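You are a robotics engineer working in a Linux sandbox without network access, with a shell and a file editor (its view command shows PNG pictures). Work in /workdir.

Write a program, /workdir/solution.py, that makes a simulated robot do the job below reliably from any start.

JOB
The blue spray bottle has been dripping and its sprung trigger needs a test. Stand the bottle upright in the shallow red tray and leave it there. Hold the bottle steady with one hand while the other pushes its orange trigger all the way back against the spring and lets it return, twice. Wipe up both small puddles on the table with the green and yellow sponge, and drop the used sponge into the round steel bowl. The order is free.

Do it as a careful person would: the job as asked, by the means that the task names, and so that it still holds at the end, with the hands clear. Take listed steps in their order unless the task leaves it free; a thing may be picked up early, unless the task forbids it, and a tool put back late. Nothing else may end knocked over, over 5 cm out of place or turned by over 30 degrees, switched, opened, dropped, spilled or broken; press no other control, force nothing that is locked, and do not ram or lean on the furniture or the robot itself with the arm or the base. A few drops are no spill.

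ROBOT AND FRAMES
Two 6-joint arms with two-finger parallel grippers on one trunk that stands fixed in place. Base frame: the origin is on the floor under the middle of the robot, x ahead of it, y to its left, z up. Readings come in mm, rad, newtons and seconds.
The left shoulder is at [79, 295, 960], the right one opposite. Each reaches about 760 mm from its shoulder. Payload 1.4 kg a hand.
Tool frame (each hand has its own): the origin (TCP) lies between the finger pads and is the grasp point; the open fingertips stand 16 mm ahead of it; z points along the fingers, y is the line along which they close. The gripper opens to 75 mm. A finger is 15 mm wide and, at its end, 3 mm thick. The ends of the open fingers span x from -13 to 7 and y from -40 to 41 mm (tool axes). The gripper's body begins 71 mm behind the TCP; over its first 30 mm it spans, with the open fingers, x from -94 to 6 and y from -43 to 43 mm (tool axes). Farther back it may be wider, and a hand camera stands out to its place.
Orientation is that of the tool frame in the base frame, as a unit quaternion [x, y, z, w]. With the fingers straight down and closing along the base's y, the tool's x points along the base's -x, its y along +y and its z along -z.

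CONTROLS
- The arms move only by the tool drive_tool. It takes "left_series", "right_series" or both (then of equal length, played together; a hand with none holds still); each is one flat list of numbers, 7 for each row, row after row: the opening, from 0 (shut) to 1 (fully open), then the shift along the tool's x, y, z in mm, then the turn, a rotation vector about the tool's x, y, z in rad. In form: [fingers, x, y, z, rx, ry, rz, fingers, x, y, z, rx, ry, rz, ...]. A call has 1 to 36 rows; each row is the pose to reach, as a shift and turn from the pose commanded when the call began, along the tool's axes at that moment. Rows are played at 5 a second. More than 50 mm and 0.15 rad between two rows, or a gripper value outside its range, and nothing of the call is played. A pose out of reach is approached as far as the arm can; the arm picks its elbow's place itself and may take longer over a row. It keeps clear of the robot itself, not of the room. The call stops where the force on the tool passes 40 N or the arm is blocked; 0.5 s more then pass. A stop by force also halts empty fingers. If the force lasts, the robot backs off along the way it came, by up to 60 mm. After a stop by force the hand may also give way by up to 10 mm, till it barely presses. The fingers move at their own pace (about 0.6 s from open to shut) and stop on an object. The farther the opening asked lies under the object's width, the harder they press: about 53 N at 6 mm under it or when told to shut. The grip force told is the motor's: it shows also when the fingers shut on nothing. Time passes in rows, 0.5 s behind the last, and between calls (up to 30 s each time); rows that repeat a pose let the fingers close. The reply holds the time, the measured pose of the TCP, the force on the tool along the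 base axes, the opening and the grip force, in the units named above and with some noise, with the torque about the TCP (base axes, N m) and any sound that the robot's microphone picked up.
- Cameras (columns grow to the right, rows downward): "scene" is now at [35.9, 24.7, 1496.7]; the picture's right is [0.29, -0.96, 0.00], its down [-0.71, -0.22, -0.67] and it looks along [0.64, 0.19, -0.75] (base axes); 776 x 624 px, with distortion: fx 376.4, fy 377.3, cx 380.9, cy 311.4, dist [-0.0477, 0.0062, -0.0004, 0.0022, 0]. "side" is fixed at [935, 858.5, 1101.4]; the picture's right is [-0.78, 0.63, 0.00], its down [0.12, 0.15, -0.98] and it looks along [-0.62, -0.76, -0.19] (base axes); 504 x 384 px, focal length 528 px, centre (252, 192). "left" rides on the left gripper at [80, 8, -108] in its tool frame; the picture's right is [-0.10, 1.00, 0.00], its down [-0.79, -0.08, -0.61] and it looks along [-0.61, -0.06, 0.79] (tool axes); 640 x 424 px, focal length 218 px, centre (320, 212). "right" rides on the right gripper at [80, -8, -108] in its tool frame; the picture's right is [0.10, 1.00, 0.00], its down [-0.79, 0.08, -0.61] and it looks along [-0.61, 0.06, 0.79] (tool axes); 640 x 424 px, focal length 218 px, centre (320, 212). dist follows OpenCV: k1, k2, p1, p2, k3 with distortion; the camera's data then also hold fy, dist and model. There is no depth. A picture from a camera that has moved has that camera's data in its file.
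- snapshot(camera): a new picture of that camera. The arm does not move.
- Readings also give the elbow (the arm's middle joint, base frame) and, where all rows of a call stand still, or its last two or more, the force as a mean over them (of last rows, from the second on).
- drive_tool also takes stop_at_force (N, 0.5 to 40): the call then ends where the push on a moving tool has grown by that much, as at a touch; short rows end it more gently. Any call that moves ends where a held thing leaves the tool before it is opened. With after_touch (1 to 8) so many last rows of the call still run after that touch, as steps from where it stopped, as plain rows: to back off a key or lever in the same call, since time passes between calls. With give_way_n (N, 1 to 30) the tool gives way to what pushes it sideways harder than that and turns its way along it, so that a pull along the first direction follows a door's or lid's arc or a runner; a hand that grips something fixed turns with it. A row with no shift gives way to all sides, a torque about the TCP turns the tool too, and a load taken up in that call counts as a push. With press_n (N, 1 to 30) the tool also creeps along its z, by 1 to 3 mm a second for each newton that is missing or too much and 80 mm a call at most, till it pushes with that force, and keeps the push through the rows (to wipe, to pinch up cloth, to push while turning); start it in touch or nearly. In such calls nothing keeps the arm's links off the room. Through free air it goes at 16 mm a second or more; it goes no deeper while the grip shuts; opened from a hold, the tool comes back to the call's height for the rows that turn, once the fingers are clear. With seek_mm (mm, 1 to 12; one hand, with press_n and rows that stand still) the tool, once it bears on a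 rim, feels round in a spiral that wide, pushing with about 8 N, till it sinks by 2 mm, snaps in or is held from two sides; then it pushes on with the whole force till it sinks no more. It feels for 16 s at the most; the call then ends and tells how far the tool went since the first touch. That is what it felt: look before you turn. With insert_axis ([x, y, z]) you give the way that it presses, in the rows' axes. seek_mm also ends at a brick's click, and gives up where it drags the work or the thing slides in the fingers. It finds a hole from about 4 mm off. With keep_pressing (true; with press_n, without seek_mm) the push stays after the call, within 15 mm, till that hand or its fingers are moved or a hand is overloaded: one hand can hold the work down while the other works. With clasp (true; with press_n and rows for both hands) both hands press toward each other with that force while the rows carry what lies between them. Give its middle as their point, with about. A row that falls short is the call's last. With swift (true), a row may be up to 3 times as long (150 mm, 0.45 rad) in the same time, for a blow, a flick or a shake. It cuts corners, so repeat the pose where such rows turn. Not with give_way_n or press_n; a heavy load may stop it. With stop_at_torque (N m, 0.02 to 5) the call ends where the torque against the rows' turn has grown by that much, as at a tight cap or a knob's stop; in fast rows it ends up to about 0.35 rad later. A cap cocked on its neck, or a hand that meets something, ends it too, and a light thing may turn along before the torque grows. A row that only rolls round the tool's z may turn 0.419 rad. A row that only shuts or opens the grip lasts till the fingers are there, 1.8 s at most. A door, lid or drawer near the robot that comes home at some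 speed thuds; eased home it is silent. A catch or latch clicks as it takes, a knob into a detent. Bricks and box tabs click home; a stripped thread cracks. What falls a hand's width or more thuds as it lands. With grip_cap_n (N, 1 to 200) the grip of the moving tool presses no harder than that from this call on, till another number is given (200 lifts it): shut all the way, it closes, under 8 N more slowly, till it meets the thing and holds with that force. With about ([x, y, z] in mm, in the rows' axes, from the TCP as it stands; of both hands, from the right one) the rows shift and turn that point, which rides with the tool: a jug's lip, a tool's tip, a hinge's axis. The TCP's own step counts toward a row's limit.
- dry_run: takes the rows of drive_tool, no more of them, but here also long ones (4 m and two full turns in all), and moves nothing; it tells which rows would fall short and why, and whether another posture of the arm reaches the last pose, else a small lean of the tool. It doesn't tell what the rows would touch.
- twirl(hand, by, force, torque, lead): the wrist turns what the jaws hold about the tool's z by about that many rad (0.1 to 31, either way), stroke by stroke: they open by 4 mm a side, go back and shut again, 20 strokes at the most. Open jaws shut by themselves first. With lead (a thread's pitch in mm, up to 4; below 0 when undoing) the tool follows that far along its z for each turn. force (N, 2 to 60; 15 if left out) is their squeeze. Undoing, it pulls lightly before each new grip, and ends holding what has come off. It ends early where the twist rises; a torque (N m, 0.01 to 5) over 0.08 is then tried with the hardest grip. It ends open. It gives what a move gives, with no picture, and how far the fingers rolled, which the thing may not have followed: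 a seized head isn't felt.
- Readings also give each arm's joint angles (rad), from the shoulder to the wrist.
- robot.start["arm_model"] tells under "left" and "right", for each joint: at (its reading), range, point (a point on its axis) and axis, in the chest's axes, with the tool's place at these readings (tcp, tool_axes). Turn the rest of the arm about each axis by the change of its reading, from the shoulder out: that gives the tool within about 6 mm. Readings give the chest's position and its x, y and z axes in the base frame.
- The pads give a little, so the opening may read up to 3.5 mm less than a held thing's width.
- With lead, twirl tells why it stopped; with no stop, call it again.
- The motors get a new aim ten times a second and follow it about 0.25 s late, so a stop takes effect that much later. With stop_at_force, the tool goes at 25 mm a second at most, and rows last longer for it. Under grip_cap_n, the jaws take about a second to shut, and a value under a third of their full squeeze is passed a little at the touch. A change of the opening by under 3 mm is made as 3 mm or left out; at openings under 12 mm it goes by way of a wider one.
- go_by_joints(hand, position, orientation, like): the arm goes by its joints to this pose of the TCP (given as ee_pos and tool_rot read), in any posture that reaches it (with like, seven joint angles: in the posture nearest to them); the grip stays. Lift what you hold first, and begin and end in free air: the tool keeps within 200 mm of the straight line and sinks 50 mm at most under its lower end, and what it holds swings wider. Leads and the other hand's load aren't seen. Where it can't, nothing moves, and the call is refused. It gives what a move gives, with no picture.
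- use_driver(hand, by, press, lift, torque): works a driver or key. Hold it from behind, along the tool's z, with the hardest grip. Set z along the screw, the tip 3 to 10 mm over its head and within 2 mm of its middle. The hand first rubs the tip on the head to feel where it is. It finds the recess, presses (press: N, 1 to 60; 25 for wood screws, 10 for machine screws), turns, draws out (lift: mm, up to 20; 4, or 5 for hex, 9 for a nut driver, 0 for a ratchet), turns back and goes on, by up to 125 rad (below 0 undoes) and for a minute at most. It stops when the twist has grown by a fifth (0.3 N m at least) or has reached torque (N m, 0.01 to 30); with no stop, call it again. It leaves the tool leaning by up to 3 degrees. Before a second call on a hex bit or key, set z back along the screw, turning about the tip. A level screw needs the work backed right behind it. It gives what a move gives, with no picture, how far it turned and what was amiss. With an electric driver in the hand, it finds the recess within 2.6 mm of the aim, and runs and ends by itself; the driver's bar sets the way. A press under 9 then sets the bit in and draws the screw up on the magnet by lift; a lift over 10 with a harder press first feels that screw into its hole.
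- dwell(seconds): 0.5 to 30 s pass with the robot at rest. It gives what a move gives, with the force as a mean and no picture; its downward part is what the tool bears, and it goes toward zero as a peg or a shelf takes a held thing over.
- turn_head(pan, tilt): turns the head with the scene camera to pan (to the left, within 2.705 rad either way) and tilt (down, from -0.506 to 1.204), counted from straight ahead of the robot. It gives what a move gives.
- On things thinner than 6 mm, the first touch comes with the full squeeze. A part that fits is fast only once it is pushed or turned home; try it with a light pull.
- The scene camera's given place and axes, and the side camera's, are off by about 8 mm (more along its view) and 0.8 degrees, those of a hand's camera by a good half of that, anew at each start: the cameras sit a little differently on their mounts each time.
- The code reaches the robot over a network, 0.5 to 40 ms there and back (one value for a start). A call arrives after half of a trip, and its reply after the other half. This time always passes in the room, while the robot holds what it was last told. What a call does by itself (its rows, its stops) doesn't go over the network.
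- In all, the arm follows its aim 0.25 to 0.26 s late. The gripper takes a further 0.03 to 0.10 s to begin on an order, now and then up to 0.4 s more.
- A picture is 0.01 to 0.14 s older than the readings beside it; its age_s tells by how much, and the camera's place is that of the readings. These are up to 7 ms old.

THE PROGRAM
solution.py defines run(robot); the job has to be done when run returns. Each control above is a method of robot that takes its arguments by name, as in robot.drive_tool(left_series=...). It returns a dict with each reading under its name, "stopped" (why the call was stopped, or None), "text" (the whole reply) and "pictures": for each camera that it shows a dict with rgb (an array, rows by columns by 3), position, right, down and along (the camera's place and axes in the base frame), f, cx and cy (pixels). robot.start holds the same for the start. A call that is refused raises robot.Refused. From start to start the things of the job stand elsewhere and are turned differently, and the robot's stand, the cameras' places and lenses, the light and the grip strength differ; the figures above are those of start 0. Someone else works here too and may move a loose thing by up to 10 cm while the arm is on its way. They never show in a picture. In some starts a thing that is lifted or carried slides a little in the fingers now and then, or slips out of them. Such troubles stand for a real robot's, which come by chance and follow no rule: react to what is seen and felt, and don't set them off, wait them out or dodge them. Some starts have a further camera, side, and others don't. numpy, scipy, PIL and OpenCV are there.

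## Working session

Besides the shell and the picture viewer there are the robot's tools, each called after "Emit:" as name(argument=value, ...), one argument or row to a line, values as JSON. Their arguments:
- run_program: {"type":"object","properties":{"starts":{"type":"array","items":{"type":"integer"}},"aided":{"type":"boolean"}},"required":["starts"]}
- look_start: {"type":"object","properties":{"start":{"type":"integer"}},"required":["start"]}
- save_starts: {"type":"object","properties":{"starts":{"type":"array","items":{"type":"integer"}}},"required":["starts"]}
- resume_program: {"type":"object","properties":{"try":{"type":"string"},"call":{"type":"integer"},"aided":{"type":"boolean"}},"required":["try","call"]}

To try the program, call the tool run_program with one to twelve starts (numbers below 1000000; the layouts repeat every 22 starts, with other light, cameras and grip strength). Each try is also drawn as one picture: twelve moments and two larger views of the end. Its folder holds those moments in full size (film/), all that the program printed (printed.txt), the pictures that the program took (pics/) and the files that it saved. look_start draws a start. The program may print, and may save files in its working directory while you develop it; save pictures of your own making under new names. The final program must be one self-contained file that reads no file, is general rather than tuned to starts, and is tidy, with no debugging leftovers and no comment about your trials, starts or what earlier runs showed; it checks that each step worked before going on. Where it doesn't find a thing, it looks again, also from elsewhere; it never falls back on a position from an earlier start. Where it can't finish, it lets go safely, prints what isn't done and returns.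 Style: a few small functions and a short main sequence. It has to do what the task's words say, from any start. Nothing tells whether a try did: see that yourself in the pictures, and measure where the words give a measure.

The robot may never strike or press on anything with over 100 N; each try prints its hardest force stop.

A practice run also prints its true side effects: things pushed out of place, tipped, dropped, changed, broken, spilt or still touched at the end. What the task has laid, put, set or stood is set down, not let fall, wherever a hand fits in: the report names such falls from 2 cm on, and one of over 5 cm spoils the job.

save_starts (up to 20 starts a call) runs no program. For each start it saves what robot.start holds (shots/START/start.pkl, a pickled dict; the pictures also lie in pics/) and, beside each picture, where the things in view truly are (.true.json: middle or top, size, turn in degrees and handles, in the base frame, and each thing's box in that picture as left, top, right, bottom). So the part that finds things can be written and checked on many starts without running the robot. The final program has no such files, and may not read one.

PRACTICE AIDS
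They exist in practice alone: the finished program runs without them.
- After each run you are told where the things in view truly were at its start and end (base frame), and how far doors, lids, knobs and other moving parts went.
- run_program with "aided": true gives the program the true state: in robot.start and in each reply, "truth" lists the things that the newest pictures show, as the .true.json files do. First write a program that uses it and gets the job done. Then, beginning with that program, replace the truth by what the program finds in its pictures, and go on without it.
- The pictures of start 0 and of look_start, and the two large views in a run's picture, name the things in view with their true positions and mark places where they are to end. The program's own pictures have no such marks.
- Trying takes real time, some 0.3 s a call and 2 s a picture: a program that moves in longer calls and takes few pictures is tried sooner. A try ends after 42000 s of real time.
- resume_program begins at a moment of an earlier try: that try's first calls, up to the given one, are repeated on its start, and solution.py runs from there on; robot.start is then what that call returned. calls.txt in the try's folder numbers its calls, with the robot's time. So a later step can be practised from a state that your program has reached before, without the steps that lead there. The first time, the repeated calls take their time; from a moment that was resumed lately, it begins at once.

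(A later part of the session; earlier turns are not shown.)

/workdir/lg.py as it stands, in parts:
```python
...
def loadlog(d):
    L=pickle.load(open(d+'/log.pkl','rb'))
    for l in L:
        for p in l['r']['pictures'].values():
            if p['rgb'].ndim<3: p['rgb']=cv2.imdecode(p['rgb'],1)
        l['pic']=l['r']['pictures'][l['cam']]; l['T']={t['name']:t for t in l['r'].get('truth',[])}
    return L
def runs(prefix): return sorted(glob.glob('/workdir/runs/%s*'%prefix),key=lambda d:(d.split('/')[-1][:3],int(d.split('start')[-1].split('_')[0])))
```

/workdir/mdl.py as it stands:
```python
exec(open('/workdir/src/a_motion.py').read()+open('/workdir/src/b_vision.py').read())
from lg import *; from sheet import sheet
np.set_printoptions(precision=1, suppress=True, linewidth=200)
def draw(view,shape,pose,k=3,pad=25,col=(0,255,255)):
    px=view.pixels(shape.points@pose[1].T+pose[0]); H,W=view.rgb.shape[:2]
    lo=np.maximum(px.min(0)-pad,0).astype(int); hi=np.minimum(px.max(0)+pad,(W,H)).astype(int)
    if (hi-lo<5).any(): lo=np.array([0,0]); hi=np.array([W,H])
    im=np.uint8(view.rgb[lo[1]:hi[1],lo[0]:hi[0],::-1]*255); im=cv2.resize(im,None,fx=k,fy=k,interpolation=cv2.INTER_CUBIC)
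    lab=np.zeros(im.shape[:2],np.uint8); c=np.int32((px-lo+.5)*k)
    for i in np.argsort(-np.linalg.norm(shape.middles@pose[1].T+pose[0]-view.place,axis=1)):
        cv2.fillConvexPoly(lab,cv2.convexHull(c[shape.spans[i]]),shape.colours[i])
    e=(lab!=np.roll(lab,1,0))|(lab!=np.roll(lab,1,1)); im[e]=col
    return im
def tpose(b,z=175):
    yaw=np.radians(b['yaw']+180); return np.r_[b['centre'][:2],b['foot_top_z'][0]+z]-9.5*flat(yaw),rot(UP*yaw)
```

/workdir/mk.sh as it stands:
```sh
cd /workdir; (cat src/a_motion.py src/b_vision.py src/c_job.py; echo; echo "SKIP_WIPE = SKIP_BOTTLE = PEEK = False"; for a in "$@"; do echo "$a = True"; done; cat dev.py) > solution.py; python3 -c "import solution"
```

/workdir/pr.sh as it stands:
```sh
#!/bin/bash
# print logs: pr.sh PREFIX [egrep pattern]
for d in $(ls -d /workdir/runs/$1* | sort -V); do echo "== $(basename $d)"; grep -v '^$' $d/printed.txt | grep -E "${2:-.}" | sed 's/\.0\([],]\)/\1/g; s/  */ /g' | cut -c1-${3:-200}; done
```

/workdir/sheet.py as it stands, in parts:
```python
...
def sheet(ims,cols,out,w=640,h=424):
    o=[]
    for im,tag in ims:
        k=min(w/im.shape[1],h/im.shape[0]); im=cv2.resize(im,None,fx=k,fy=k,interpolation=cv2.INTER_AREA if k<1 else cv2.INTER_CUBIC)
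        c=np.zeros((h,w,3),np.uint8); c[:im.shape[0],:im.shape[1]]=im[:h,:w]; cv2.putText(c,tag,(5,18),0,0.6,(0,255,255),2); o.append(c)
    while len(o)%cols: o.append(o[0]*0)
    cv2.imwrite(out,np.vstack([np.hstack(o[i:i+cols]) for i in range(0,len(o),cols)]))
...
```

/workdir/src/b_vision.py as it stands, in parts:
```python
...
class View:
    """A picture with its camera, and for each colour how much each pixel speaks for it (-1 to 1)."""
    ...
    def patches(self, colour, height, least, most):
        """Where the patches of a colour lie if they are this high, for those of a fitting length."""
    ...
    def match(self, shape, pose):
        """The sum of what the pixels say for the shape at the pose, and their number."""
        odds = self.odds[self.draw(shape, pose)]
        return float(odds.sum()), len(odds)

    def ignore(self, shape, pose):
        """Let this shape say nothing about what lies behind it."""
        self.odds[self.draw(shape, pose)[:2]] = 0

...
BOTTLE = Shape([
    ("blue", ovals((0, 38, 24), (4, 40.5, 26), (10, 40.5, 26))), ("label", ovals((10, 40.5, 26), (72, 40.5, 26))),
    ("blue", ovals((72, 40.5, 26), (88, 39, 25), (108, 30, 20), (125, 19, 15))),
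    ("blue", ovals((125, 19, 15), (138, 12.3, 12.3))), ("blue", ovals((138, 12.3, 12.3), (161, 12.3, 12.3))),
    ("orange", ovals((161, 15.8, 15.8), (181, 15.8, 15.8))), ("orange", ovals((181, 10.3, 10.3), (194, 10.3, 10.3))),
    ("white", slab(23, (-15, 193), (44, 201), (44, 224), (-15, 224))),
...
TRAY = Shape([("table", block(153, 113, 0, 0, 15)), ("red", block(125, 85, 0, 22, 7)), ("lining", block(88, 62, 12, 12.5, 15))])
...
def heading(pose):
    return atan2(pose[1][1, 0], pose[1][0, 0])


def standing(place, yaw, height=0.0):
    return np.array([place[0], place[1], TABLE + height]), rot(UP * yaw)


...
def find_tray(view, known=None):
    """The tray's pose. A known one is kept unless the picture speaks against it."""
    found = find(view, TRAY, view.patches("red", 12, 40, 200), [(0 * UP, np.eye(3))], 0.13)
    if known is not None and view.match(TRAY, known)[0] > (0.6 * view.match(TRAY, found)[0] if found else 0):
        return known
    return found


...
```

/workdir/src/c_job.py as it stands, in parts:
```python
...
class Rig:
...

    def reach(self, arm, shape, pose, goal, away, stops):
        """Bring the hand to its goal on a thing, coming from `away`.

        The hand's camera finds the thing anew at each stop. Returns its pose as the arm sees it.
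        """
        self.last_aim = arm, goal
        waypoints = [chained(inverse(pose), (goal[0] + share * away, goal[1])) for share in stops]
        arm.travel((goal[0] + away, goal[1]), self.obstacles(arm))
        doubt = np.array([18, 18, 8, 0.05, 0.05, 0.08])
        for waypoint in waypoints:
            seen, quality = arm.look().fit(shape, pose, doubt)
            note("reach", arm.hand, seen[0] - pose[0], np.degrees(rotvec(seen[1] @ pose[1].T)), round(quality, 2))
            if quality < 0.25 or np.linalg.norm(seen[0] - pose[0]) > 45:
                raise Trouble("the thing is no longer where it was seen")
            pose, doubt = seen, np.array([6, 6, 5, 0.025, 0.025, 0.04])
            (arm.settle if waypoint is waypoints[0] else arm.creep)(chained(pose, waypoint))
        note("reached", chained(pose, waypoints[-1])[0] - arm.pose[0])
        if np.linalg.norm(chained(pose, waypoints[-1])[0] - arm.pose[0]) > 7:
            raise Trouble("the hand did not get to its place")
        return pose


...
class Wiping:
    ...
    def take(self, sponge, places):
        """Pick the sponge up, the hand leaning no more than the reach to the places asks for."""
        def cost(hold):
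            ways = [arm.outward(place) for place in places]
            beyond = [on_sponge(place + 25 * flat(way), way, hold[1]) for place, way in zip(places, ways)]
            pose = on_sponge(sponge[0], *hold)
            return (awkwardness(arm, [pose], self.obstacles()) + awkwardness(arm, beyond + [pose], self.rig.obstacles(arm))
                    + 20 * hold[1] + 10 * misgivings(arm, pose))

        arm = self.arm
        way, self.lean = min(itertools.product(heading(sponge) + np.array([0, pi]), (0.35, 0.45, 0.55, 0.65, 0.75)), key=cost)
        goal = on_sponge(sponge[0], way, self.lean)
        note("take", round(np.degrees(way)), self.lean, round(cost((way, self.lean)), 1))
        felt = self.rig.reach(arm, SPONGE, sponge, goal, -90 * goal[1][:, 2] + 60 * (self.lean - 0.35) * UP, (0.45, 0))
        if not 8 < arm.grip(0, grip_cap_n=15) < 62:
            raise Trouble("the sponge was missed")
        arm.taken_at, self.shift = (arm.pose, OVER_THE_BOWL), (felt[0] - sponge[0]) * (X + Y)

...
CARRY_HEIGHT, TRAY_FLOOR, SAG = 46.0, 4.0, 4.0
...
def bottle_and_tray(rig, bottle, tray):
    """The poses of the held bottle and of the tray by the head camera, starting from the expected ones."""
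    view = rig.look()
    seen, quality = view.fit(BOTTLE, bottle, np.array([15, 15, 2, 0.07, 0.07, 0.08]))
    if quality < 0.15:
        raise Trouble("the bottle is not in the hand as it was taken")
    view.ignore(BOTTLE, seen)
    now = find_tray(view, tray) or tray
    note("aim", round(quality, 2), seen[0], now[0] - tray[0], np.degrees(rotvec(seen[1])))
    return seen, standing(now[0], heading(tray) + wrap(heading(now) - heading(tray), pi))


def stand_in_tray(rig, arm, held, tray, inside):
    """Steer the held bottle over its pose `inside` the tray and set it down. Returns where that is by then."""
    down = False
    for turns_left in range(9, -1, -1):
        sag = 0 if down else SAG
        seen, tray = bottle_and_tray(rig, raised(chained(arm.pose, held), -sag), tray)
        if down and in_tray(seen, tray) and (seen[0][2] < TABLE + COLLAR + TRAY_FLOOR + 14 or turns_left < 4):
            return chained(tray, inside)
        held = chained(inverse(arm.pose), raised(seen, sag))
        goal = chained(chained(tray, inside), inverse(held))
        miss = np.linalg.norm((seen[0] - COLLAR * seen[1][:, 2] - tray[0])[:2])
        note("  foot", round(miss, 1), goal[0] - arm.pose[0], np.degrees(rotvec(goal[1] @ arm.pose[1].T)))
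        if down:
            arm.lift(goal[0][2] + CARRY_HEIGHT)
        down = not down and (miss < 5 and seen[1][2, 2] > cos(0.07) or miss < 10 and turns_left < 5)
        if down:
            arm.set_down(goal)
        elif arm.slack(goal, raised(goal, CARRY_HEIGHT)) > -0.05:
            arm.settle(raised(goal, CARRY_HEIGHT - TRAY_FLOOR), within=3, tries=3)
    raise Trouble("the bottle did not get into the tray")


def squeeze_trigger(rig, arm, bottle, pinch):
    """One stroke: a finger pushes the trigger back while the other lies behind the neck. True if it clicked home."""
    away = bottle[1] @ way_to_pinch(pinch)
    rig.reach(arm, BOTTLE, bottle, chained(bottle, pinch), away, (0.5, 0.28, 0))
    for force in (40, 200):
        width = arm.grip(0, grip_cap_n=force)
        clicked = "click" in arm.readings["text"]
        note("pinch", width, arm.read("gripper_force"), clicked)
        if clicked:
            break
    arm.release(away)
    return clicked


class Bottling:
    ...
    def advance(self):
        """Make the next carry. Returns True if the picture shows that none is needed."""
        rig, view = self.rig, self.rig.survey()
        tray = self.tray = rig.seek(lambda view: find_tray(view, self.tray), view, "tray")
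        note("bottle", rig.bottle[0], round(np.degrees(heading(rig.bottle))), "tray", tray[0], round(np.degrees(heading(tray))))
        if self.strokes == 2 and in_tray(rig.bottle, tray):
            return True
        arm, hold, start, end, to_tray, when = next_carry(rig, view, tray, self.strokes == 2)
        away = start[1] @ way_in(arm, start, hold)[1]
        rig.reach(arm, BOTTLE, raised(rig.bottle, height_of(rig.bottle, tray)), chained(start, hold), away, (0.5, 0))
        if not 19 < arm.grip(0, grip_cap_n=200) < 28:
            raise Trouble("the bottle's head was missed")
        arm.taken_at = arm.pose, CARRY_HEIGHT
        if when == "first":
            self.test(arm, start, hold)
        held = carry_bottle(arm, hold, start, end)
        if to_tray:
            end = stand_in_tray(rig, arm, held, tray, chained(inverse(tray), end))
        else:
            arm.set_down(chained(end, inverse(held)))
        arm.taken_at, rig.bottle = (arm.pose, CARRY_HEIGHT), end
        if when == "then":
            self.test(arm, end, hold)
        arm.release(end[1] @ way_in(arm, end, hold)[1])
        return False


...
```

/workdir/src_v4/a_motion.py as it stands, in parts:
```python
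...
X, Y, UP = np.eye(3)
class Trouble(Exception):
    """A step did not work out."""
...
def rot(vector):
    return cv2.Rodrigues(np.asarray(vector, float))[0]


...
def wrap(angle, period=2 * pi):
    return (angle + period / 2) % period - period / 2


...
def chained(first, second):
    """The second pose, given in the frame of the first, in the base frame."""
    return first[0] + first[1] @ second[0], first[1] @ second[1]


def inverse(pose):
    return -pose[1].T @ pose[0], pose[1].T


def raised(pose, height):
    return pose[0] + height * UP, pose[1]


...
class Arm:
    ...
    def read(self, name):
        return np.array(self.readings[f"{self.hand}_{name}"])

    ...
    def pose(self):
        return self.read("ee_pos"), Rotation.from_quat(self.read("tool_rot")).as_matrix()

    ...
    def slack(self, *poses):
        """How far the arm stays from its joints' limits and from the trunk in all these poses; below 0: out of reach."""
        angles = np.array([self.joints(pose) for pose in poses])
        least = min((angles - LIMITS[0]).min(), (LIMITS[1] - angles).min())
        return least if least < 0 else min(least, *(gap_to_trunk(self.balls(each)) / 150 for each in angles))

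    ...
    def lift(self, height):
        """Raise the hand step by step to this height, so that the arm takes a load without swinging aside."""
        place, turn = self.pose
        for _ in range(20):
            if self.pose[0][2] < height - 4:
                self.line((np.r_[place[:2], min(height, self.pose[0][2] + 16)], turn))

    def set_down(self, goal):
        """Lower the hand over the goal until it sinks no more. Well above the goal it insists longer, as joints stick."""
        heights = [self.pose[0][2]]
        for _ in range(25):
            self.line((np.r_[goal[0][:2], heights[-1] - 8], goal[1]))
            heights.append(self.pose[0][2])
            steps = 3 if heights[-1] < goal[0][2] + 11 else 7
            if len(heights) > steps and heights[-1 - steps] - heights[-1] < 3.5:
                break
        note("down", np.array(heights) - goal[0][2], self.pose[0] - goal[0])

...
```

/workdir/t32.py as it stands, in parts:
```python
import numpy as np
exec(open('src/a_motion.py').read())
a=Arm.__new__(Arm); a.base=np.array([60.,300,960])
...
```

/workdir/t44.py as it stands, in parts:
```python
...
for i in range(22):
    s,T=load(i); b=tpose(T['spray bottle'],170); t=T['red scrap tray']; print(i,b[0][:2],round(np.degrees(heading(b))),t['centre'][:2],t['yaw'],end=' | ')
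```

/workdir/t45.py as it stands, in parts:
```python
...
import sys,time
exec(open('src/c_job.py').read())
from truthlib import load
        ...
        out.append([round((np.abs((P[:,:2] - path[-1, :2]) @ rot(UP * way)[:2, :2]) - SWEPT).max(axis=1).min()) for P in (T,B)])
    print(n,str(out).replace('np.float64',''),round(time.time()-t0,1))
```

```bash
cd /workdir && ./pr.sh 028_start1013 | sed 's/array//g; s/np.float64//g' | head -75 | cut -c1-175
```

```text
== 028_start1013
 FAKE bowl [36.2 65.1 0. ] -26
c7 p4 t6 wet [([453.7, 53.4, 760. ]), ([554. , 182.7, 760. ])] bowl [476.2 411.1 760. ]
 FAKE sponge [42.9 6.5 0. ] 25
c7 p4 t6 take 299 0.35 7.0
c9 p5 t10 reach left [-46.5 -7.5 1.6] [ 1.9 -0.8 -25.1] 0.88 | B [453, -205, 872] -164.0 tilt 0 z 760.0
trouble: the thing is no longer where it was seen
 FAKE bowl [36.2 65.1 0. ] -26
c14 p6 t17 wet [([453.8, 53.6, 760. ]), ([554.1, 182.5, 760. ])] bowl [476.2 411.1 760. ]
c14 p6 t17 take 274 0.35 7.0
c16 p7 t22 reach left [-3.7 -2.9 2. ] [ 1.9 -0.2 -1.2] 0.87 | B [453, -205, 872] -164.0 tilt 0 z 760.0
c19 p8 t25 reach left [ 0.1 -0.2 -1.8] [-0.4 -0.4 -0. ] 0.79 | B [453, -205, 872] -164.0 tilt 0 z 760.0
c24 p8 t29 reached [-0.5 0.4 -0.4] | B [453, -205, 872] -164.0 tilt 0 z 760.0
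c25 p8 t34 strokes -92 -10 0 8.6
c31 p8 t46 wiped [12.1 47.4 21.5] [10. -4. -0.2] | B [453, -205, 872] -164.0 tilt 0 z 760.0
c31 p8 t46 strokes -28 0 0 1.6
c40 p8 t62 wiped [20.3 35.7 20.9] [ 5.7 -4.8 2.3] | B [453, -205, 872] -164.0 tilt 0 z 760.0
c48 p9 t72 bowl [476.2 411.1 760. ] 0.11
c54 p11 t78 bowl [440. 346. 760.] 0.48
c57 p12 t81 left []
c62 p13 t87 wet [] bowl [442. 348. 760.]
 FAKE bottle [31.6 -3.7 0. ] 26
 FAKE tray [-94.1 -17.1 0. ] -13
c63 p14 t87 bottle [ 475.2 -205.8 930. ] 42 tray [383.4 -96.1 760. ] -37 | B [453, -205, 872] -164.0 tilt 0 z 760.0
c63 p14 t87 plan right hold 2 twist 0 to [383.4 -96.1 934. ] -37 tray 0.0 first 0.38 235 | B [453, -205, 872] -164.0 tilt 0 z 760.0
c65 p15 t92 reach right [-27.9 9.4 2.5] [ 4.1 3.5 -28.9] 0.56 | B [453, -205, 872] -164.0 tilt 0 z 760.0
c69 p16 t96 reach right [-1.2 -2.1 -2.6] [ 1.3 -1.4 -0.9] 0.53 | B [453, -205, 872] -164.0 tilt 0 z 760.0
c75 p16 t101 reached [-0.1 0.2 -0.5] | B [453, -205, 872] -164.0 tilt 0 z 760.0
c78 p17 t107 reach left [-25.7 -9.9 6.3] [-0.7 -1.4 -2.8] 0.67 | B [453, -203, 873] -164.0 tilt 1 z 760.0
c81 p18 t110 reach left [-3.7 0.1 1.7] [-0.5 0.4 -1.6] 0.72 | B [453, -203, 873] -164.0 tilt 1 z 760.0
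c89 p19 t116 reach left [1.8 1.2 2.1] [ 0.2 0.2 -1.3] 0.69 | B [453, -203, 873] -164.0 tilt 1 z 760.0
c95 p19 t121 reached [0.4 0.6 1.7] | B [465, -225, 874] -165.0 tilt 4 z 759.0
c96 p19 t124 pinch 31.3 32.6 False | B [468, -216, 874] -164.0 tilt 3 z 759.0 tg -0.0
c97 p19 t125 pinch 31.3 53.3 False | B [468, -216, 874] -164.0 tilt 3 z 759.0 tg -0.0
c102 p20 t129 reach left [-11.4 -26.1 8.3] [-1.5 -2.3 0.3] 0.65 | B [466, -217, 874] -163.0 tilt 3 z 759.0
c106 p21 t133 reach left [-4.4 2.1 4.3] [-0.6 0.4 -1.8] 0.71 | B [466, -217, 874] -163.0 tilt 3 z 759.0
c113 p22 t138 reach left [ 3.5 2.8 -0.4] [-0.7 -0.5 -1.6] 0.69 | B [466, -219, 874] -164.0 tilt 3 z 759.0
c119 p22 t144 reached [0.1 1.1 1.6] | B [484, -225, 875] -165.0 tilt 6 z 758.0
c120 p22 t145 pinch 52.7 30.7 False | B [485, -214, 876] -164.0 tilt 5 z 759.0 tg -0.0
c121 p22 t147 pinch 32.9 48.7 False | B [470, -220, 877] -166.0 tilt 8 z 758.0 tg -0.0
c126 p23 t152 reach left [-12.6 -1.4 9.8] [-2.9 4.4 -5.5] 0.7 | B [460, -197, 874] -162.0 tilt 6 z 757.0
c129 p24 t154 reach left [-1.8 1.3 -0.5] [-0.4 0.1 -2. ] 0.72 | B [460, -198, 874] -162.0 tilt 6 z 757.0
c133 p25 t157 reach left [-0.8 -1.4 1.2] [ 0.2 0.7 -2.1] 0.71 | B [459, -198, 874] -162.0 tilt 6 z 757.0
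c141 p25 t164 reached [0.4 0.5 2.4] | B [460, -213, 874] -164.0 tilt 7 z 756.0
 SOUND 142 ['heard: click']
c142 p25 t166 pinch 44.6 32.7 True | B [462, -217, 874] -165.0 tilt 7 z 756.0 tg 20.0
c147 p26 t171 reach left [-16.1 -18.8 7.2] [-2.6 5. -3.7] 0.68 | B [460, -217, 874] -165.0 tilt 7 z 756.0
c151 p27 t175 reach left [-0.9 -1. 2.9] [-1.3 0.5 -1.7] 0.71 | B [459, -216, 874] -165.0 tilt 7 z 756.0
c160 p28 t182 reach left [1.6 1.4 2.2] [-0.2 0.1 -1.2] 0.68 | B [458, -216, 874] -165.0 tilt 7 z 756.0
c167 p28 t188 reached [1.5 1.2 0.3] | B [468, -240, 876] -166.0 tilt 9 z 757.0
c168 p28 t191 pinch 31.3 33.2 False | B [471, -230, 877] -165.0 tilt 7 z 758.0 tg -0.0
c169 p28 t192 pinch 31.3 53.8 False | B [471, -230, 877] -165.0 tilt 7 z 758.0 tg -0.0
trouble: the trigger did not go all the way back
 MOVED c183 t205 spray bottle [ 443. -207. 875.] [ 423. -214. 874.] tilt 3 yaw -164.0 hand at 85
 FAKE tray [-94.1 -17.1 0. ] -13
c188 p29 t214 bottle [ 418.7 -209.8 930. ] 16 tray [382.7 -95.6 760. ] -36 | B [428, -212, 872] -164.0 tilt 0 z 760.0
c188 p29 t214 plan right hold 2 twist 0 to [382.7 -95.6 934. ] -36 tray 0.0 first 0.38 181 | B [428, -212, 872] -164.0 tilt 0 z 760.0
c190 p30 t218 reach right [ 3.9 5.6 -2. ] [ 6.5 0. -4.1] 0.56 | B [428, -212, 872] -164.0 tilt 0 z 760.0
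c192 p31 t220 reach right [ 0.2 -3.1 1.2] [ 0.1 -0.1 -0.5] 0.55 | B [428, -212, 872] -164.0 tilt 0 z 760.0
c196 p31 t224 reached [ 0.6 -0.3 -0.1] | B [428, -212, 872] -164.0 tilt 0 z 760.0
c199 p32 t230 reach left [-1.2 -6.5 1.5] [-2.2 -1.7 2.9] 0.65 | B [427, -212, 872] -165.0 tilt 0 z 760.0
c202 p33 t233 reach left [ 1.2 -6.4 7. ] [-0.1 0.6 -0.9] 0.67 | B [427, -212, 872] -165.0 tilt 0 z 760.0
c206 p34 t236 reach left [ 0.1 -0.2 0.2] [-0.7 0.3 0.2] 0.7 | B [427, -212, 872] -165.0 tilt 0 z 760.0
c213 p34 t243 reached [-1.4 -0.6 1.4] | B [428, -216, 872] -165.0 tilt 0 z 760.0
 SOUND 214 ['heard: click']
c214 p34 t245 pinch 50.8 35.0 True | B [432, -217, 873] -166.0 tilt 1 z 760.0 tg 20.0
c219 p35 t253 held [-0.4 0.1 3.5] [ 0.6 -1.1 -0.5] | B [430, -217, 873] -165.0 tilt 0 z 760.0
c225 p36 t258 carry [-1. -0.3 1.2] [ 0. -0.4 0.1] 45 | B [427, -216, 917] -165.0 tilt 0 z 804.0
c226 p37 t258 carry [-1.1 -0.2 1.5] [ 0. -0.6 0.2] 44 | B [427, -216, 917] -165.0 tilt 0 z 804.0
c228 p38 t260 carry [-1.2 0.2 1.2] [-0.2 -0.8 0.7] 48 | B [416, -181, 923] 179.0 tilt 2 z 809.0
c230 p39 t261 carry [-1.1 -0. 1.2] [-0.1 -0.5 0.6] 47 | B [402, -147, 925] 162.0 tilt 4 z 809.0
c233 p41 t263 aim 0.39 [384.4 -98.6 977.6] [0. 0. 0.] [ 0.7 -5.4 -35.1] | B [393, -109, 926] 144.0 tilt 5 z 809.0 T [473, -83]
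c233 p41 t263 foot 18.3 [ 1.4 2.4 -47.8] [ 1. 5.3 -0.9] | B [393, -109, 926] 144.0 tilt 5 z 809.0
c236 p42 t266 aim 0.43 [384.3 -94.8 973.3] [0. 0. 0.] [ -0.1 -0.6 -36. ] | B [387, -104, 921] 143.0 tilt 0 z 808.0 T [473, -83]
c236 p42 t266 foot 3.1 [ -1.3 -1. -43.4] [ 0.3 0.5 -0.1] | B [387, -104, 921] 143.0 tilt 0 z 808.0
```

```bash
cd /workdir && ./pr.sh 028_start1013 | sed 's/array//g; s/np.float64//g' | sed -n 76,100p | cut -c1-165; cat > t46.py <<'E'
from mdl import *
import re
ims=[]
for r in runs('028'):
    L=loadlog(r); t=open(r+'/printed.txt').read(); n=0
    fake=[m for m in re.finditer(r'bottle \[[^\]]*\] -?\d+ tray \[([^\]]*)\] (-?\d+)',t)]
    m=re.search(r'c\d+ p(\d+) t\d+ aim',t); l=L[int(m[1])-1]
    f=[x for x in fake if x.start()<m.start()][-1]; known=standing(np.array(f[1].split(),float),np.radians(int(f[2])))
    v=View(l['pic']); T=l['T'].get('red scrap tray'); true=standing(T['centre'],np.radians(T['yaw'])) if T else None
    mm=re.search(r'aim \S+ \[([^\]]*)\] \[([^\]]*)\] \[([^\]]*)\]',t); b=(np.array(mm[1].split(),float),rot(np.radians(np.array(mm[3].split(),float))))
    v.ignore(BOTTLE,b); found=find_tray(v)
    print(r[-4:],'known',known[0][:2],np.round(v.match(TRAY,known)),'true',true and true[0][:2],true and np.round(v.match(TRAY,true)),'found',found and found[0][:2],found and np.round(v.match(TRAY,found)),list(v.patches("red",12,40,200)))
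    ims.append((np.uint8(255*(l['pic']['rgb'][180:420,330:630,::-1]/255.)**.7),r[-4:]))
sheet(ims,4,'v/b.png',400,320)
E
python3 t46.py | sed 's/array//g'
```

```text
c253 p42 t280 down [43.4 36.6 25.1 17.9 17.5 16.7 16.1 15.5 15. 14.7 13.9 13.2 12.5 10.4 7.2 6.3 5.5 5. ] [ 3.7 -1.6 5. ] | B [393, -107, 894] 142.0 tilt 2 z 779.0 T
c254 p43 t280 aim 0.45 [ 395.7 -101.8 938.8] [0. 0. 0.] [ 1.7 2. -36.2] | B [393, -107, 894] 142.0 tilt 2 z 779.0 T [478, -83]
 STOP 255 stopped in row 1 (right hand): the force on the tool passed its limit at 87 N (the readings are from after the stop); the commanded pose is now the measure
 MOVED c255 t282 spray bottle [ 393. -107. 894.] [371. -98. 878.] tilt 30 yaw 146.0 hand at 51
 MOVED c255 t282 red scrap tray [478. -83. 771.] [514. -74. 771.] tilt 0 yaw 160.0 hand at 216
trouble: stopped in row 1 (right hand): the force on the tool passed its limit at 87 N (the readings are from after the stop); the commanded pose is now the measured
 MOVED c257 t284 spray bottle [371. -98. 878.] [360. -84. 876.] tilt 37 yaw 147.0 hand at 56
 MOVED c258 t286 spray bottle [360. -84. 876.] [287. 3. 126.] tilt 141 yaw -166.0 hand at 808
 SOUND 258 ['heard: thud']
 MOVED c259 t290 spray bottle [287. 3. 126.] [396. -4. 22.] tilt 95 yaw -175.0 hand at 1094
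 SOUND 259 ['heard: thud']
trouble: the bottle was not found
trouble: the bottle was not found
trouble: the bottle was not found
trouble: the bottle was not found
trouble: the bottle was not found
trouble: the bottle was not found
trouble: the bottle was not found
trouble: the bottle was not found
trouble: the bottle was not found
trouble: the bottle was not found
trouble: the bottle was not found
trouble: the bottle was not found
trouble: the bottle was not found
trouble: the bottle was not found
1003 known [ 562.  -256.1] [  26. 2571.] true [ 497. -189.] [1125. 2833.] found [ 495.8 -191.4] [1154. 2856.] [([ 863.4, -338.3,  772. ]), ([ 851. , -308.2,  772. ]), ([ 702.7, -232. ,  772. ]), ([ 680.8, -371.8,  772. ]), ([ 500.5, -193. ,  772. ])]
1008 known [ 505.3 -194.2] [-162. 2520.] true [ 460. -197.] [ 300. 2682.] found [ 458.6 -181.8] [ 747. 2699.] [([ 606.8, -150.9,  772. ]), ([ 586.2, -249.5,  772. ]), ([ 598.7, -281.3,  772. ]), ([ 462.2, -184.4,  772. ])]
1009 known [529.9 -98.6] [-898. 2890.] true [ 547. -185.] [ 409. 2825.] found [ 550.2 -170.7] [ 843. 2812.] [([ 779.6, -943.8,  772. ]), ([ 732.6, -349.9,  772. ]), ([ 734.6, -386.8,  772. ]), ([ 751.4, -964.4,  772. ]), ([ 543.9, -191.2,  772. ])]
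1012 known [564.1   7.7] [-432. 3048.] true [555. -55.] [ 618. 3095.] found [542.  -53.1] [1191. 3159.] [([ 719.7, -805.2,  772. ]), ([ 683.5, -815.8,  772. ]), ([542.3, -56.9, 772. ])]
1013 known [382.7 -95.6] [-1190.  4292.] true [473. -83.] [ 293. 3651.] found None None [([ 679.7, -834.1,  772. ]), ([ 644.7, -845.3,  772. ]), ([498.8, -51.6, 772. ]), ([466.7, -80.7, 772. ])]
1017 known [438.1 -81.9] [ 302. 2342.] true [435. -86.] [ 214. 2383.] found [438.6 -80.3] [ 310. 2359.] [([ 686.2, -833.5,  772. ]), ([ 650.3, -843.3,  772. ]), ([ 453. , -126.6,  772. ]), ([405.4, -53.5, 772. ])]
1023 known [ 417.7 -121.4] [-705. 3499.] true [391. -81.] [1057. 3701.] found [389.1 -83. ] [1136. 3709.] [([ 684.8, -857.8,  772. ]), ([ 648.9, -868.4,  772. ]), ([386.7, -79.3, 772. ])]
1026 known [504.9 -82.5] [-622. 2499.] true [572. -72.] [ 251. 2244.] found [581.5 -81.1] [ 412. 2214.] [([ 718.9, -310.1,  772. ]), ([ 748.5, -345. ,  772. ]), ([584.8, -40.1, 772. ])]
```

View /workdir/v/b.png

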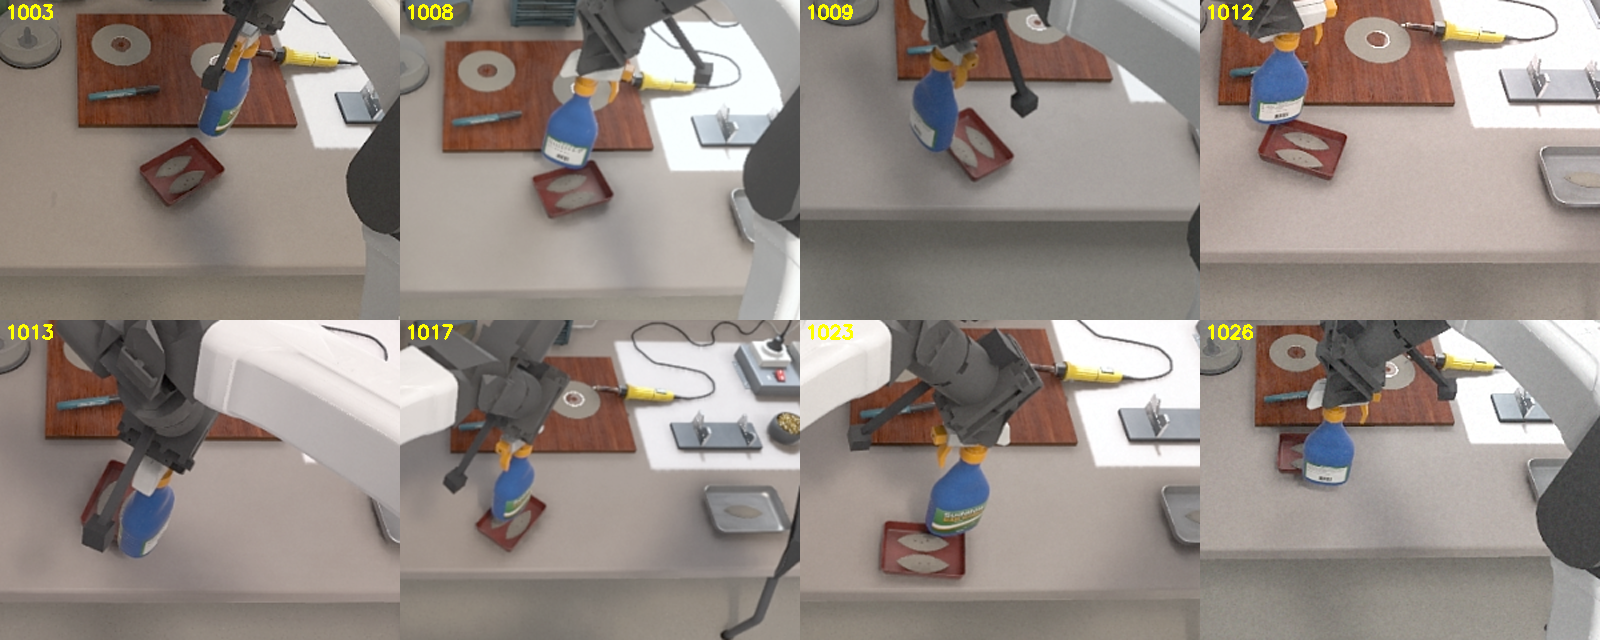

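```bash
cd /workdir && cat > t47.py <<'E'
from mdl import *
import re
first=[];downs=[];ms=[]
for r in runs('016')+runs('019')+runs('022')+runs('028'):
    t=open(r+'/printed.txt').read()
    lines=t.splitlines()
    if '028' not in r[-14:-9]:
      for a,b in zip(lines,lines[1:]):
        m=re.search(r'reach (\w+) \[([^\]]*)\] \[([^\]]*)\] (\S+)',b)
        if m and ' reach ' not in a:
            kind='hold' if 'plan' in a else 'sponge' if 'take' in a else 'pinch'
            first.append((kind,np.linalg.norm(np.array(m[2].split(),float)[:2]),abs(float(m[3].split()[2])),float(m[4]),r[-14:]))
    for m in re.finditer(r'down \[([^\]]*)\]',t): downs.append(np.array(m[1].split(),float))
    L=loadlog(r)
    for m in re.finditer(r'c\d+ p(\d+) t\d+ aim \S+ \[([^\]]*)\] \[([^\]]*)\] \[([^\]]*)\]',t):
        if '028' in r[-14:-9]: break
        f=[x for x in re.finditer(r'bottle \[[^\]]*\] -?\d+ tray \[([^\]]*)\] (-?\d+)',t) if x.start()<m.start()][-1]
        known=standing(np.array(f[1].split(),float),np.radians(int(f[2]))); v=View(L[int(m[1])-1]['pic'])
        v.ignore(BOTTLE,(np.array(m[2].split(),float),rot(np.radians(np.array(m[4].split(),float))))); a,b=v.match(TRAY,known); ms.append((round(a/b,2),r[-14:],int(m[1])))
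for k in ('sponge','hold','pinch'):
    F=[f for f in first if f[0]==k]; print(k,len(F),'xy',sorted(round(f[1]) for f in F)[-8:],'yaw',sorted(f[2] for f in F)[-8:],'q',sorted(f[3] for f in F)[:6])
print(sorted(ms)[:12],len(ms))
print('steps until 3.5 / 8.2 mm',sorted((int(np.argmax(d[0]-d>3.5)),int(np.argmax(d[0]-d>8.2))) for d in downs)[-12:],len(downs))
for d in sorted(downs,key=len)[-7:]: print(np.round(d).astype(int))
print(sorted(round(d[-1]) for d in downs))
E
python3 t47.py
```

```text
sponge 25 xy [12, 12, 13, 14, 16, 17, 18, 19] yaw [2.1, 2.2, 2.4, 2.5, 2.7, 5.5, 6.1, 7.0] q [0.43, 0.45, 0.49, 0.51, 0.52, 0.53]
hold 84 xy [25, 25, 25, 25, 25, 25, 27, 32] yaw [2.9, 3.1, 3.2, 3.2, 3.8, 4.4, 4.6, 4.9] q [0.54, 0.57, 0.57, 0.58, 0.58, 0.59]
pinch 145 xy [28, 29, 29, 33, 33, 34, 35, 36] yaw [4.6, 4.8, 4.9, 5.1, 5.3, 5.3, 5.7, 6.7] q [0.36, 0.39, 0.4, 0.4, 0.4, 0.4]
[(-0.1, 'ns/016_start17', 14), (-0.08, 'ns/016_start17', 13), (0.04, '/022_start1008', 53), (0.09, '/022_start1003', 47), (0.09, '/022_start1008', 54), (0.09, '/022_start1008', 59), (0.1, '/022_start1008', 55), (0.1, '/022_start1008', 56), (0.1, '/022_start1008', 57), (0.1, '/022_start1008', 58), (0.1, '/022_start1017', 45), (0.11, '/022_start1017', 44)] 96
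steps until 3.5 / 8.2 mm [(2, 2), (2, 2), (2, 2), (2, 2), (2, 2), (2, 2), (2, 3), (2, 3), (2, 3), (2, 3), (3, 3), (3, 3)] 100
[46 41 31 23 16 11  6  2  1  1  0]
[41 36 34 26 17 10  2 -5 -6 -6 -7]
[42 46 41 33 24 11  5  0 -3 -4 -3]
[44 44 36 26 22 12  7  0 -5 -5 -5 -5]
[45 40 32 27 22 13  8 -1 -5 -6 -6 -6]
[98 90 83 77 70 63 54 46 37 30 21 14  5  0 -2 -4 -6 -7]
[43 37 25 18 18 17 16 16 15 15 14 13 12 10  7  6  6  5]
[-7, -7, -7, -6, -6, -5, -5, -5, -4, -3, -2, -1, -1, -1, -1, -1, -1, -1, -1, -1, -1, -1, -1, -1, -1, -1, -1, -1, -1, -1, -1, -1, 0, 0, 0, 0, 0, 0, 0, 0, 0, 0, 0, 0, 0, 0, 0, 0, 0, 0, 0, 0, 1, 1, 1, 1, 2, 2, 2, 2, 2, 2, 3, 3, 3, 3, 3, 3, 3, 3, 4, 4, 4, 4, 4, 4, 4, 4, 4, 4, 5, 5, 5, 5, 5, 5, 6, 6, 7, 8, 8, 9, 9, 9, 9, 10, 10, 11, 15, 24]
```

```bash
cd /workdir && python3 - <<'E'
p='src/c_job.py'; s=open(p).read()
s=s.replace('''    def reach(self, arm, shape, pose, goal, away, stops):
        """Bring the hand to its goal on a thing, coming from `away`.

        The hand's camera finds the thing anew at each stop. Returns its pose as the arm sees it.
        """''','''    def reach(self, arm, shape, pose, goal, away, stops, leeway):
        """Bring the hand to its goal on a thing, coming from `away`. Returns the thing's pose as the arm sees it.

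        The hand's camera finds the thing anew at each stop; if it is off by more than `leeway`, it has been moved.
        """''')
s=s.replace('''            if quality < 0.25 or np.linalg.norm(seen[0] - pose[0]) > 45:''','''            if quality < 0.25 or np.linalg.norm((seen[0] - pose[0])[:2]) > leeway or abs(wrap(heading(seen) - heading(pose))) > 0.19:''')
s=s.replace('''60 * (self.lean - 0.35) * UP, (0.45, 0))''','''60 * (self.lean - 0.35) * UP, (0.45, 0), 25)''')
s=s.replace('''away, (0.5, 0.28, 0))''','''away, (0.5, 0.28, 0), 50)''')
s=s.replace('''chained(start, hold), away, (0.5, 0))''','''chained(start, hold), away, (0.5, 0), 35)''')
s=s.replace('''    now = find_tray(view, tray) or tray
''','''    now = find_tray(view, tray)
    if now is None:
        raise Trouble("the tray is no longer where it was seen")
''')
s=s.replace("TRAY_FLOOR + 14 or turns_left < 4","TRAY_FLOOR + 12 or turns_left < 4")
open(p,'w').write(s)
p='src/b_vision.py'; s=open(p).read()
s=s.replace("(0.6 * view.match(TRAY, found)[0] if found else 0)","(0.6 * view.match(TRAY, found)[0] if found else -100)")
open(p,'w').write(s)
p='src/a_motion.py'; s=open(p).read()
s=s.replace("heights[-1 - steps] - heights[-1] < 3.5:","heights[-1 - steps] - heights[-1] < 1.2 * steps:")
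open(p,'w').write(s)
E
./pp.sh 028 "FAKE|plan|trouble|STOP|MOVED|thud|False|bowl \[.*\] [0-9-]" 40 | grep -v 1013 | sed -n '1,200p' | awk '/^==/{p=1} p' | cut -c1-100 | head -120
```

```text
== 028_start1003
 FAKE bowl [-31.3 -47 0 ] -12
 FAKE sponge [56.9 74.6 0 ] -27
trouble: the thing is no longer where it was seen
 FAKE bowl [-31.3 -47 0 ] -12
c54 p9 t76 bowl [394.7 329 760 ] 0.28
c59 p11 t82 bowl [426 376 760] 0.45
 FAKE bottle [ 52.4 -24.3 0 ] 2
 FAKE tray [ 65.5 -64 0 ] 19
c68 p14 t90 plan right hold 8 twist 0 to [516 24 930] -160 spot inf then 1.1 361 
trouble: the thing is no longer where it was seen
 FAKE tray [ 65.5 -64 0 ] 19
c127 p29 t151 plan right hold 8 twist 0 to [ 562 -256.1 934 ] 142 tray 0.0 first 0.27 145 
c225 p55 t258 plan right hold 9 twist 1 to [639.4 -61.2 934 ] 179 tray 0.0 None 0.56 271 
c286 p73 t323 plan right hold 9 twist 1 to [639.4 -61.2 934 ] 179 tray 0.0 None 0.56 289 
c349 p91 t388 plan right hold 9 twist 1 to [639.4 -61.2 934 ] 179 tray 0.0 None 0.56 361 
== 028_start1008
 FAKE bowl [58 11.8 0 ] -2
 FAKE sponge [ 68 -61.7 0 ] -28
trouble: the thing is no longer where it was seen
 FAKE bowl [58 11.8 0 ] -2
c52 p9 t77 bowl [486 399.8 760 ] 0.06
c57 p11 t84 bowl [428 388 760] 0.44
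 MOVED c61 t88 sponge [436 380 788] [437 381 780] tilt None yaw None hand at 18
 FAKE bottle [33 33.4 0 ] -20
 FAKE tray [ 46.5 -12.3 0 ] -27
c66 p14 t92 plan right hold 3 twist 0 to [ 505.5 -193.9 934 ] 71 tray 0.3 first 0.37 253 
trouble: the thing is no longer where it was seen
 FAKE tray [ 46.5 -12.3 0 ] -27
c73 p16 t107 plan right hold 8 twist 3 to [ 505.3 -194.2 934 ] -109 tray 0.3 then 1.36 235 
trouble: the bottle did not get into the tray
c144 p40 t184 plan right hold 9 twist 1 to [462 122 930] 180 spot inf None 1.51 235 
 MOVED c180 t221 spray bottle [458 52 912] [464 103 910] tilt 5 yaw 0.0 hand at 130
 MOVED c182 t222 spray bottle [464 103 910] [464 112 905] tilt 2 yaw 0.0 hand at 131
 MOVED c183 t223 spray bottle [464 112 905] [469 109 885] tilt 3 yaw -1.0 hand at 133
 MOVED c184 t223 spray bottle [469 109 885] [468 108 873] tilt 3 yaw -1.0 hand at 132
c192 p55 t234 plan left hold 9 twist 0 to [ 458.8 -180.8 934 ] 108 tray 0.0 first 0.08 181 
== 028_start1009
 FAKE bowl [ 5.6 -80 0 ] -5
 FAKE sponge [ -3.9 -84.1 0 ] 2
trouble: the thing is no longer where it was seen
 FAKE bowl [ 5.6 -80 0 ] -5
c55 p9 t81 bowl [533.6 264 760 ] 0.04
c60 p11 t89 bowl [528 344 760] 0.49
 MOVED c64 t94 sponge [524 342 799] [525 337 782] tilt None yaw None hand at 15
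 FAKE bottle [-35.2 -41.9 0 ] 12
 FAKE tray [-19.5 74.1 0 ] -2
c69 p14 t98 plan right hold 3 twist 3 to [530.4 -98.9 934 ] 31 tray 0.0 then 0.74 289 
trouble: the thing is no longer where it was seen
 FAKE tray [-19.5 74.1 0 ] -2
c76 p16 t112 plan right hold 8 twist 2 to [529.9 -98.6 934 ] -150 tray 0.0 then 0.45 307 
== 028_start1012
 FAKE bowl [23.7 41.5 0 ] -7
 FAKE sponge [ 3.6 89.6 0 ] 6
trouble: the thing is no longer where it was seen
 FAKE bowl [23.7 41.5 0 ] -7
c54 p9 t73 bowl [551.7 505.5 760 ] 0.13
c60 p11 t80 bowl [526 462 760] 0.47
 MOVED c64 t84 sponge [532 463 795] [534 463 782] tilt None yaw None hand at 18
 FAKE bottle [72.3 -7.9 0 ] 5
 FAKE tray [23.1 60.8 0 ] 24
c69 p14 t89 plan left hold 4 twist 0 to [564.3 7.6 934 ] -77 tray 0.3 then 0.43 181 
trouble: the thing is no longer where it was seen
 FAKE tray [23.1 60.8 0 ] 24
c76 p16 t104 plan left hold 4 twist 0 to [564.1 7.7 934 ] -77 tray 0.3 then 0.42 163 
trouble: the bottle did not get into the tray
c136 p36 t163 plan right hold 3 twist 0 to [540.5 -53.2 934 ] 68 tray 0.0 first 0.03 181 
 FAKE bowl [36.2 65.1 0 ] -26
 FAKE sponge [42.9 6.5 0 ] 25
trouble: the thing is no longer where it was seen
 FAKE bowl [36.2 65.1 0 ] -26
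c48 p9 t72 bowl [476.2 411.1 760 ] 0.11
c54 p11 t78 bowl [440 346 760] 0.48
 FAKE bottle [31.6 -3.7 0 ] 26
 FAKE tray [-94.1 -17.1 0 ] -13
c63 p14 t87 plan right hold 2 twist 0 to [383.4 -96.1 934 ] -37 tray 0.0 first 0.38 235 
c96 p19 t124 pinch 31.3 32.6 False tg -0.0
c97 p19 t125 pinch 31.3 53.3 False tg -0.0
c120 p22 t145 pinch 52.7 30.7 False tg -0.0
c121 p22 t147 pinch 32.9 48.7 False tg -0.0
c168 p28 t191 pinch 31.3 33.2 False tg -0.0
c169 p28 t192 pinch 31.3 53.8 False tg -0.0
trouble: the trigger did not go all the way back
 MOVED c183 t205 spray bottle [ 443 -207 875] [ 423 -214 874] tilt 3 yaw -164.0 hand at 85
 FAKE tray [-94.1 -17.1 0 ] -13
c188 p29 t214 plan right hold 2 twist 0 to [382.7 -95.6 934 ] -36 tray 0.0 first 0.38 181 
 STOP 255 stopped in row 1 (right hand): the force on the tool passed its limit at 87 N (the reading
 MOVED c255 t282 spray bottle [ 393 -107 894] [371 -98 878] tilt 30 yaw 146.0 hand at 51
 MOVED c255 t282 red scrap tray [478 -83 771] [514 -74 771] tilt 0 yaw 160.0 hand at 216
trouble: stopped in row 1 (right hand): the force on the tool passed its limit at 87 N (the readings
 MOVED c257 t284 spray bottle [371 -98 878] [360 -84 876] tilt 37 yaw 147.0 hand at 56
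 MOVED c258 t286 spray bottle [360 -84 876] [287 3 126] tilt 141 yaw -166.0 hand at 808
 SOUND 258 ['heard: thud']
 MOVED c259 t290 spray bottle [287 3 126] [396 -4 22] tilt 95 yaw -175.0 hand at 1094
 SOUND 259 ['heard: thud']
trouble: the bottle was not found
== 028_start1017
 FAKE bowl [-30.4 13.3 0 ] 0
 FAKE sponge [-31.5 59.6 0 ] -9
trouble: the thing is no longer where it was seen
 FAKE bowl [-30.4 13.3 0 ] 0
c51 p9 t72 bowl [467.6 371.3 760 ] 0.24
c57 p11 t80 bowl [498 358 760] 0.43
 MOVED c61 t84 sponge [495 355 788] [498 355 780] tilt None yaw None hand at 20
 FAKE bottle [-73.4 41.7 0 ] 11
 FAKE tray [ 2.9 55.1 0 ] -14
c66 p14 t89 plan right hold 8 twist 1 to [422 90 930] 180 spot inf None 1.54 217 
trouble: the thing is no longer where it was seen
 FAKE tray [ 2.9 55.1 0 ] -14
c73 p16 t102 plan right hold 8 twist 1 to [430 100 930] 180 spot inf None 1.64 235 
c121 p31 t148 plan left hold 8 twist 0 to [438.1 -81.9 934 ] 141 tray 0.0 first 0.07 127 
== 028_start1023
 FAKE bowl [78.6 42.7 0 ] -14
 FAKE sponge [-43.7 46.4 0 ] 21
trouble: the thing is no longer where it was seen
 FAKE bowl [78.6 42.7 0 ] -14
c49 p9 t74 bowl [534.6 414.7 760 ] -0.04
c55 p11 t81 bowl [456 372 760] 0.47
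 MOVED c59 t86 sponge [460 373 788] [460 372 780] tilt None yaw None hand at 18
 FAKE bottle [28.5 13.2 0 ] -13
```

```bash
cd /workdir && python3 - <<'E'
p='src/c_job.py'; s=open(p).read()
s=s.replace('''and set it down. Returns where that is by then."""''','''and set it down. Returns the tray's pose by then."""''')
s=s.replace('''            return chained(tray, inside)
''','''            return tray
''')
s=s.replace('''        if down:
            arm.lift(goal[0][2] + CARRY_HEIGHT)
''','''        if arm.slack(goal, raised(goal, CARRY_HEIGHT)) < -0.15:
            break
        if down:
            arm.lift(goal[0][2] + CARRY_HEIGHT)
''')
s=s.replace('''        elif arm.slack(goal, raised(goal, CARRY_HEIGHT)) > -0.05:
''','''        else:
''')
s=s.replace('''            end = stand_in_tray(rig, arm, held, tray, chained(inverse(tray), end))
''','''            inside = chained(inverse(tray), end)
            self.tray = stand_in_tray(rig, arm, held, tray, inside)
            end = chained(self.tray, inside)
''')
open(p,'w').write(s)
E
grep -n "foot" runs/022_start1008/printed.txt runs/028_start1026/printed.txt | sed 's/  */ /g' | cut -c1-120 | head -20; grep -n "def stand_in_tray" -A26 src/c_job.py
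```

```text
runs/022_start1008/printed.txt:73:c236 p53 t282 foot 18.0 [ 15.9 -8.9 -52.4] [-0.1 -0. 1.4]
runs/022_start1008/printed.txt:75:c238 p54 t284 foot 6.2 [ 1.4 2.2 -41.3] [-1.1 -1.3 0.3]
runs/022_start1008/printed.txt:77:c239 p55 t284 foot 7.1 [ 1.1 2.2 -41.1] [-1.1 -1.6 0.4]
runs/022_start1008/printed.txt:79:c240 p56 t284 foot 7.2 [ 0.9 2.2 -40.9] [-1.1 -1.7 0.4]
runs/022_start1008/printed.txt:81:c241 p57 t284 foot 7.0 [ 0.8 1.4 -40.8] [-0.8 -1.7 0.5]
runs/022_start1008/printed.txt:83:c242 p58 t284 foot 6.6 [ 0.6 1.5 -40.6] [-0.8 -1.7 0.6]
runs/028_start1026/printed.txt:41:c106 p26 t132 foot 78.8 [ 84.4 13.9 -48.7] [1.3 2.4 2.2] | B [495.0, -97.0, 923.0] 81.
runs/028_start1026/printed.txt:43:c107 p27 t132 foot 76.3 [ 84.2 14.4 -48.3] [0.9 3. 1.5] | B [495.0, -97.0, 923.0] 81.0
runs/028_start1026/printed.txt:45:c108 p28 t132 foot 76.0 [ 83.9 14.4 -47.9] [0.8 2.9 1.3] | B [495.0, -97.0, 924.0] 81.
runs/028_start1026/printed.txt:47:c109 p29 t132 foot 75.5 [ 83.3 14.7 -47.3] [0.6 2.9 1.3] | B [495.0, -97.0, 924.0] 81.
runs/028_start1026/printed.txt:49:c110 p30 t132 foot 75.1 [ 82.9 14.7 -46.8] [0.7 2.9 1.3] | B [495.0, -97.0, 924.0] 81.
runs/028_start1026/printed.txt:51:c111 p31 t132 foot 75.0 [ 82.4 14.8 -46.5] [0.7 2.8 1.5] | B [495.0, -97.0, 924.0] 81.
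runs/028_start1026/printed.txt:53:c112 p32 t132 foot 74.7 [ 82.2 14.9 -46.1] [0.6 2.8 1.3] | B [495.0, -97.0, 924.0] 81.
runs/028_start1026/printed.txt:55:c113 p33 t132 foot 74.5 [ 81.8 15. -45.8] [0.6 2.8 1.4] | B [495.0, -97.0, 924.0] 81.0
runs/028_start1026/printed.txt:57:c114 p34 t132 foot 74.4 [ 81.5 15.1 -45.8] [0.6 2.7 1.6] | B [495.0, -96.0, 924.0] 81.
runs/028_start1026/printed.txt:59:c115 p35 t132 foot 74.3 [ 81.2 15.1 -45.4] [0.6 2.7 1.6] | B [495.0, -96.0, 924.0] 81.
runs/028_start1026/printed.txt:95:c229 p57 t263 foot 12.2 [ 7.6 9. -51.3] [ 0.7 0.7 -2.2] | B [569.0, -91.0, 924.0] 78.0
runs/028_start1026/printed.txt:97:c233 p58 t267 foot 5.2 [ -1.6 0.7 -39.3] [-0.5 -1.9 0.1] | B [573.0, -80.0, 912.0] 75.
runs/028_start1026/printed.txt:99:c236 p59 t269 foot 0.8 [ 2. -0.8 -40.4] [ 0.5 0.6 -0.3] | B [575.0, -80.0, 912.0] 75.0
383:def stand_in_tray(rig, arm, held, tray, inside):
384-    """Steer the held bottle over its pose `inside` the tray and set it down. Returns the tray's pose by then."""
385-    down = False
386-    for turns_left in range(9, -1, -1):
387-        sag = 0 if down else SAG
388-        seen, tray = bottle_and_tray(rig, raised(chained(arm.pose, held), -sag), tray)
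389-        if down and in_tray(seen, tray) and (seen[0][2] < TABLE + COLLAR + TRAY_FLOOR + 12 or turns_left < 4):
390-            return tray
391-        held = chained(inverse(arm.pose), raised(seen, sag))
392-        goal = chained(chained(tray, inside), inverse(held))
393-        miss = np.linalg.norm((seen[0] - COLLAR * seen[1][:, 2] - tray[0])[:2])
394-        note("  foot", round(miss, 1), goal[0] - arm.pose[0], np.degrees(rotvec(goal[1] @ arm.pose[1].T)))
395-        if arm.slack(goal, raised(goal, CARRY_HEIGHT)) < -0.15:
396-            break
397-        if down:
398-            arm.lift(goal[0][2] + CARRY_HEIGHT)
399-        down = not down and (miss < 5 and seen[1][2, 2] > cos(0.07) or miss < 10 and turns_left < 5)
400-        if down:
401-            arm.set_down(goal)
402-        else:
403-            arm.settle(raised(goal, CARRY_HEIGHT - TRAY_FLOOR), within=3, tries=3)
404-    raise Trouble("the bottle did not get into the tray")
405-
406-
407-def squeeze_trigger(rig, arm, bottle, pinch):
408-    """One stroke: a finger pushes the trigger back while the other lies behind the neck. True if it clicked home."""
409-    away = bottle[1] @ way_to_pinch(pinch)
```

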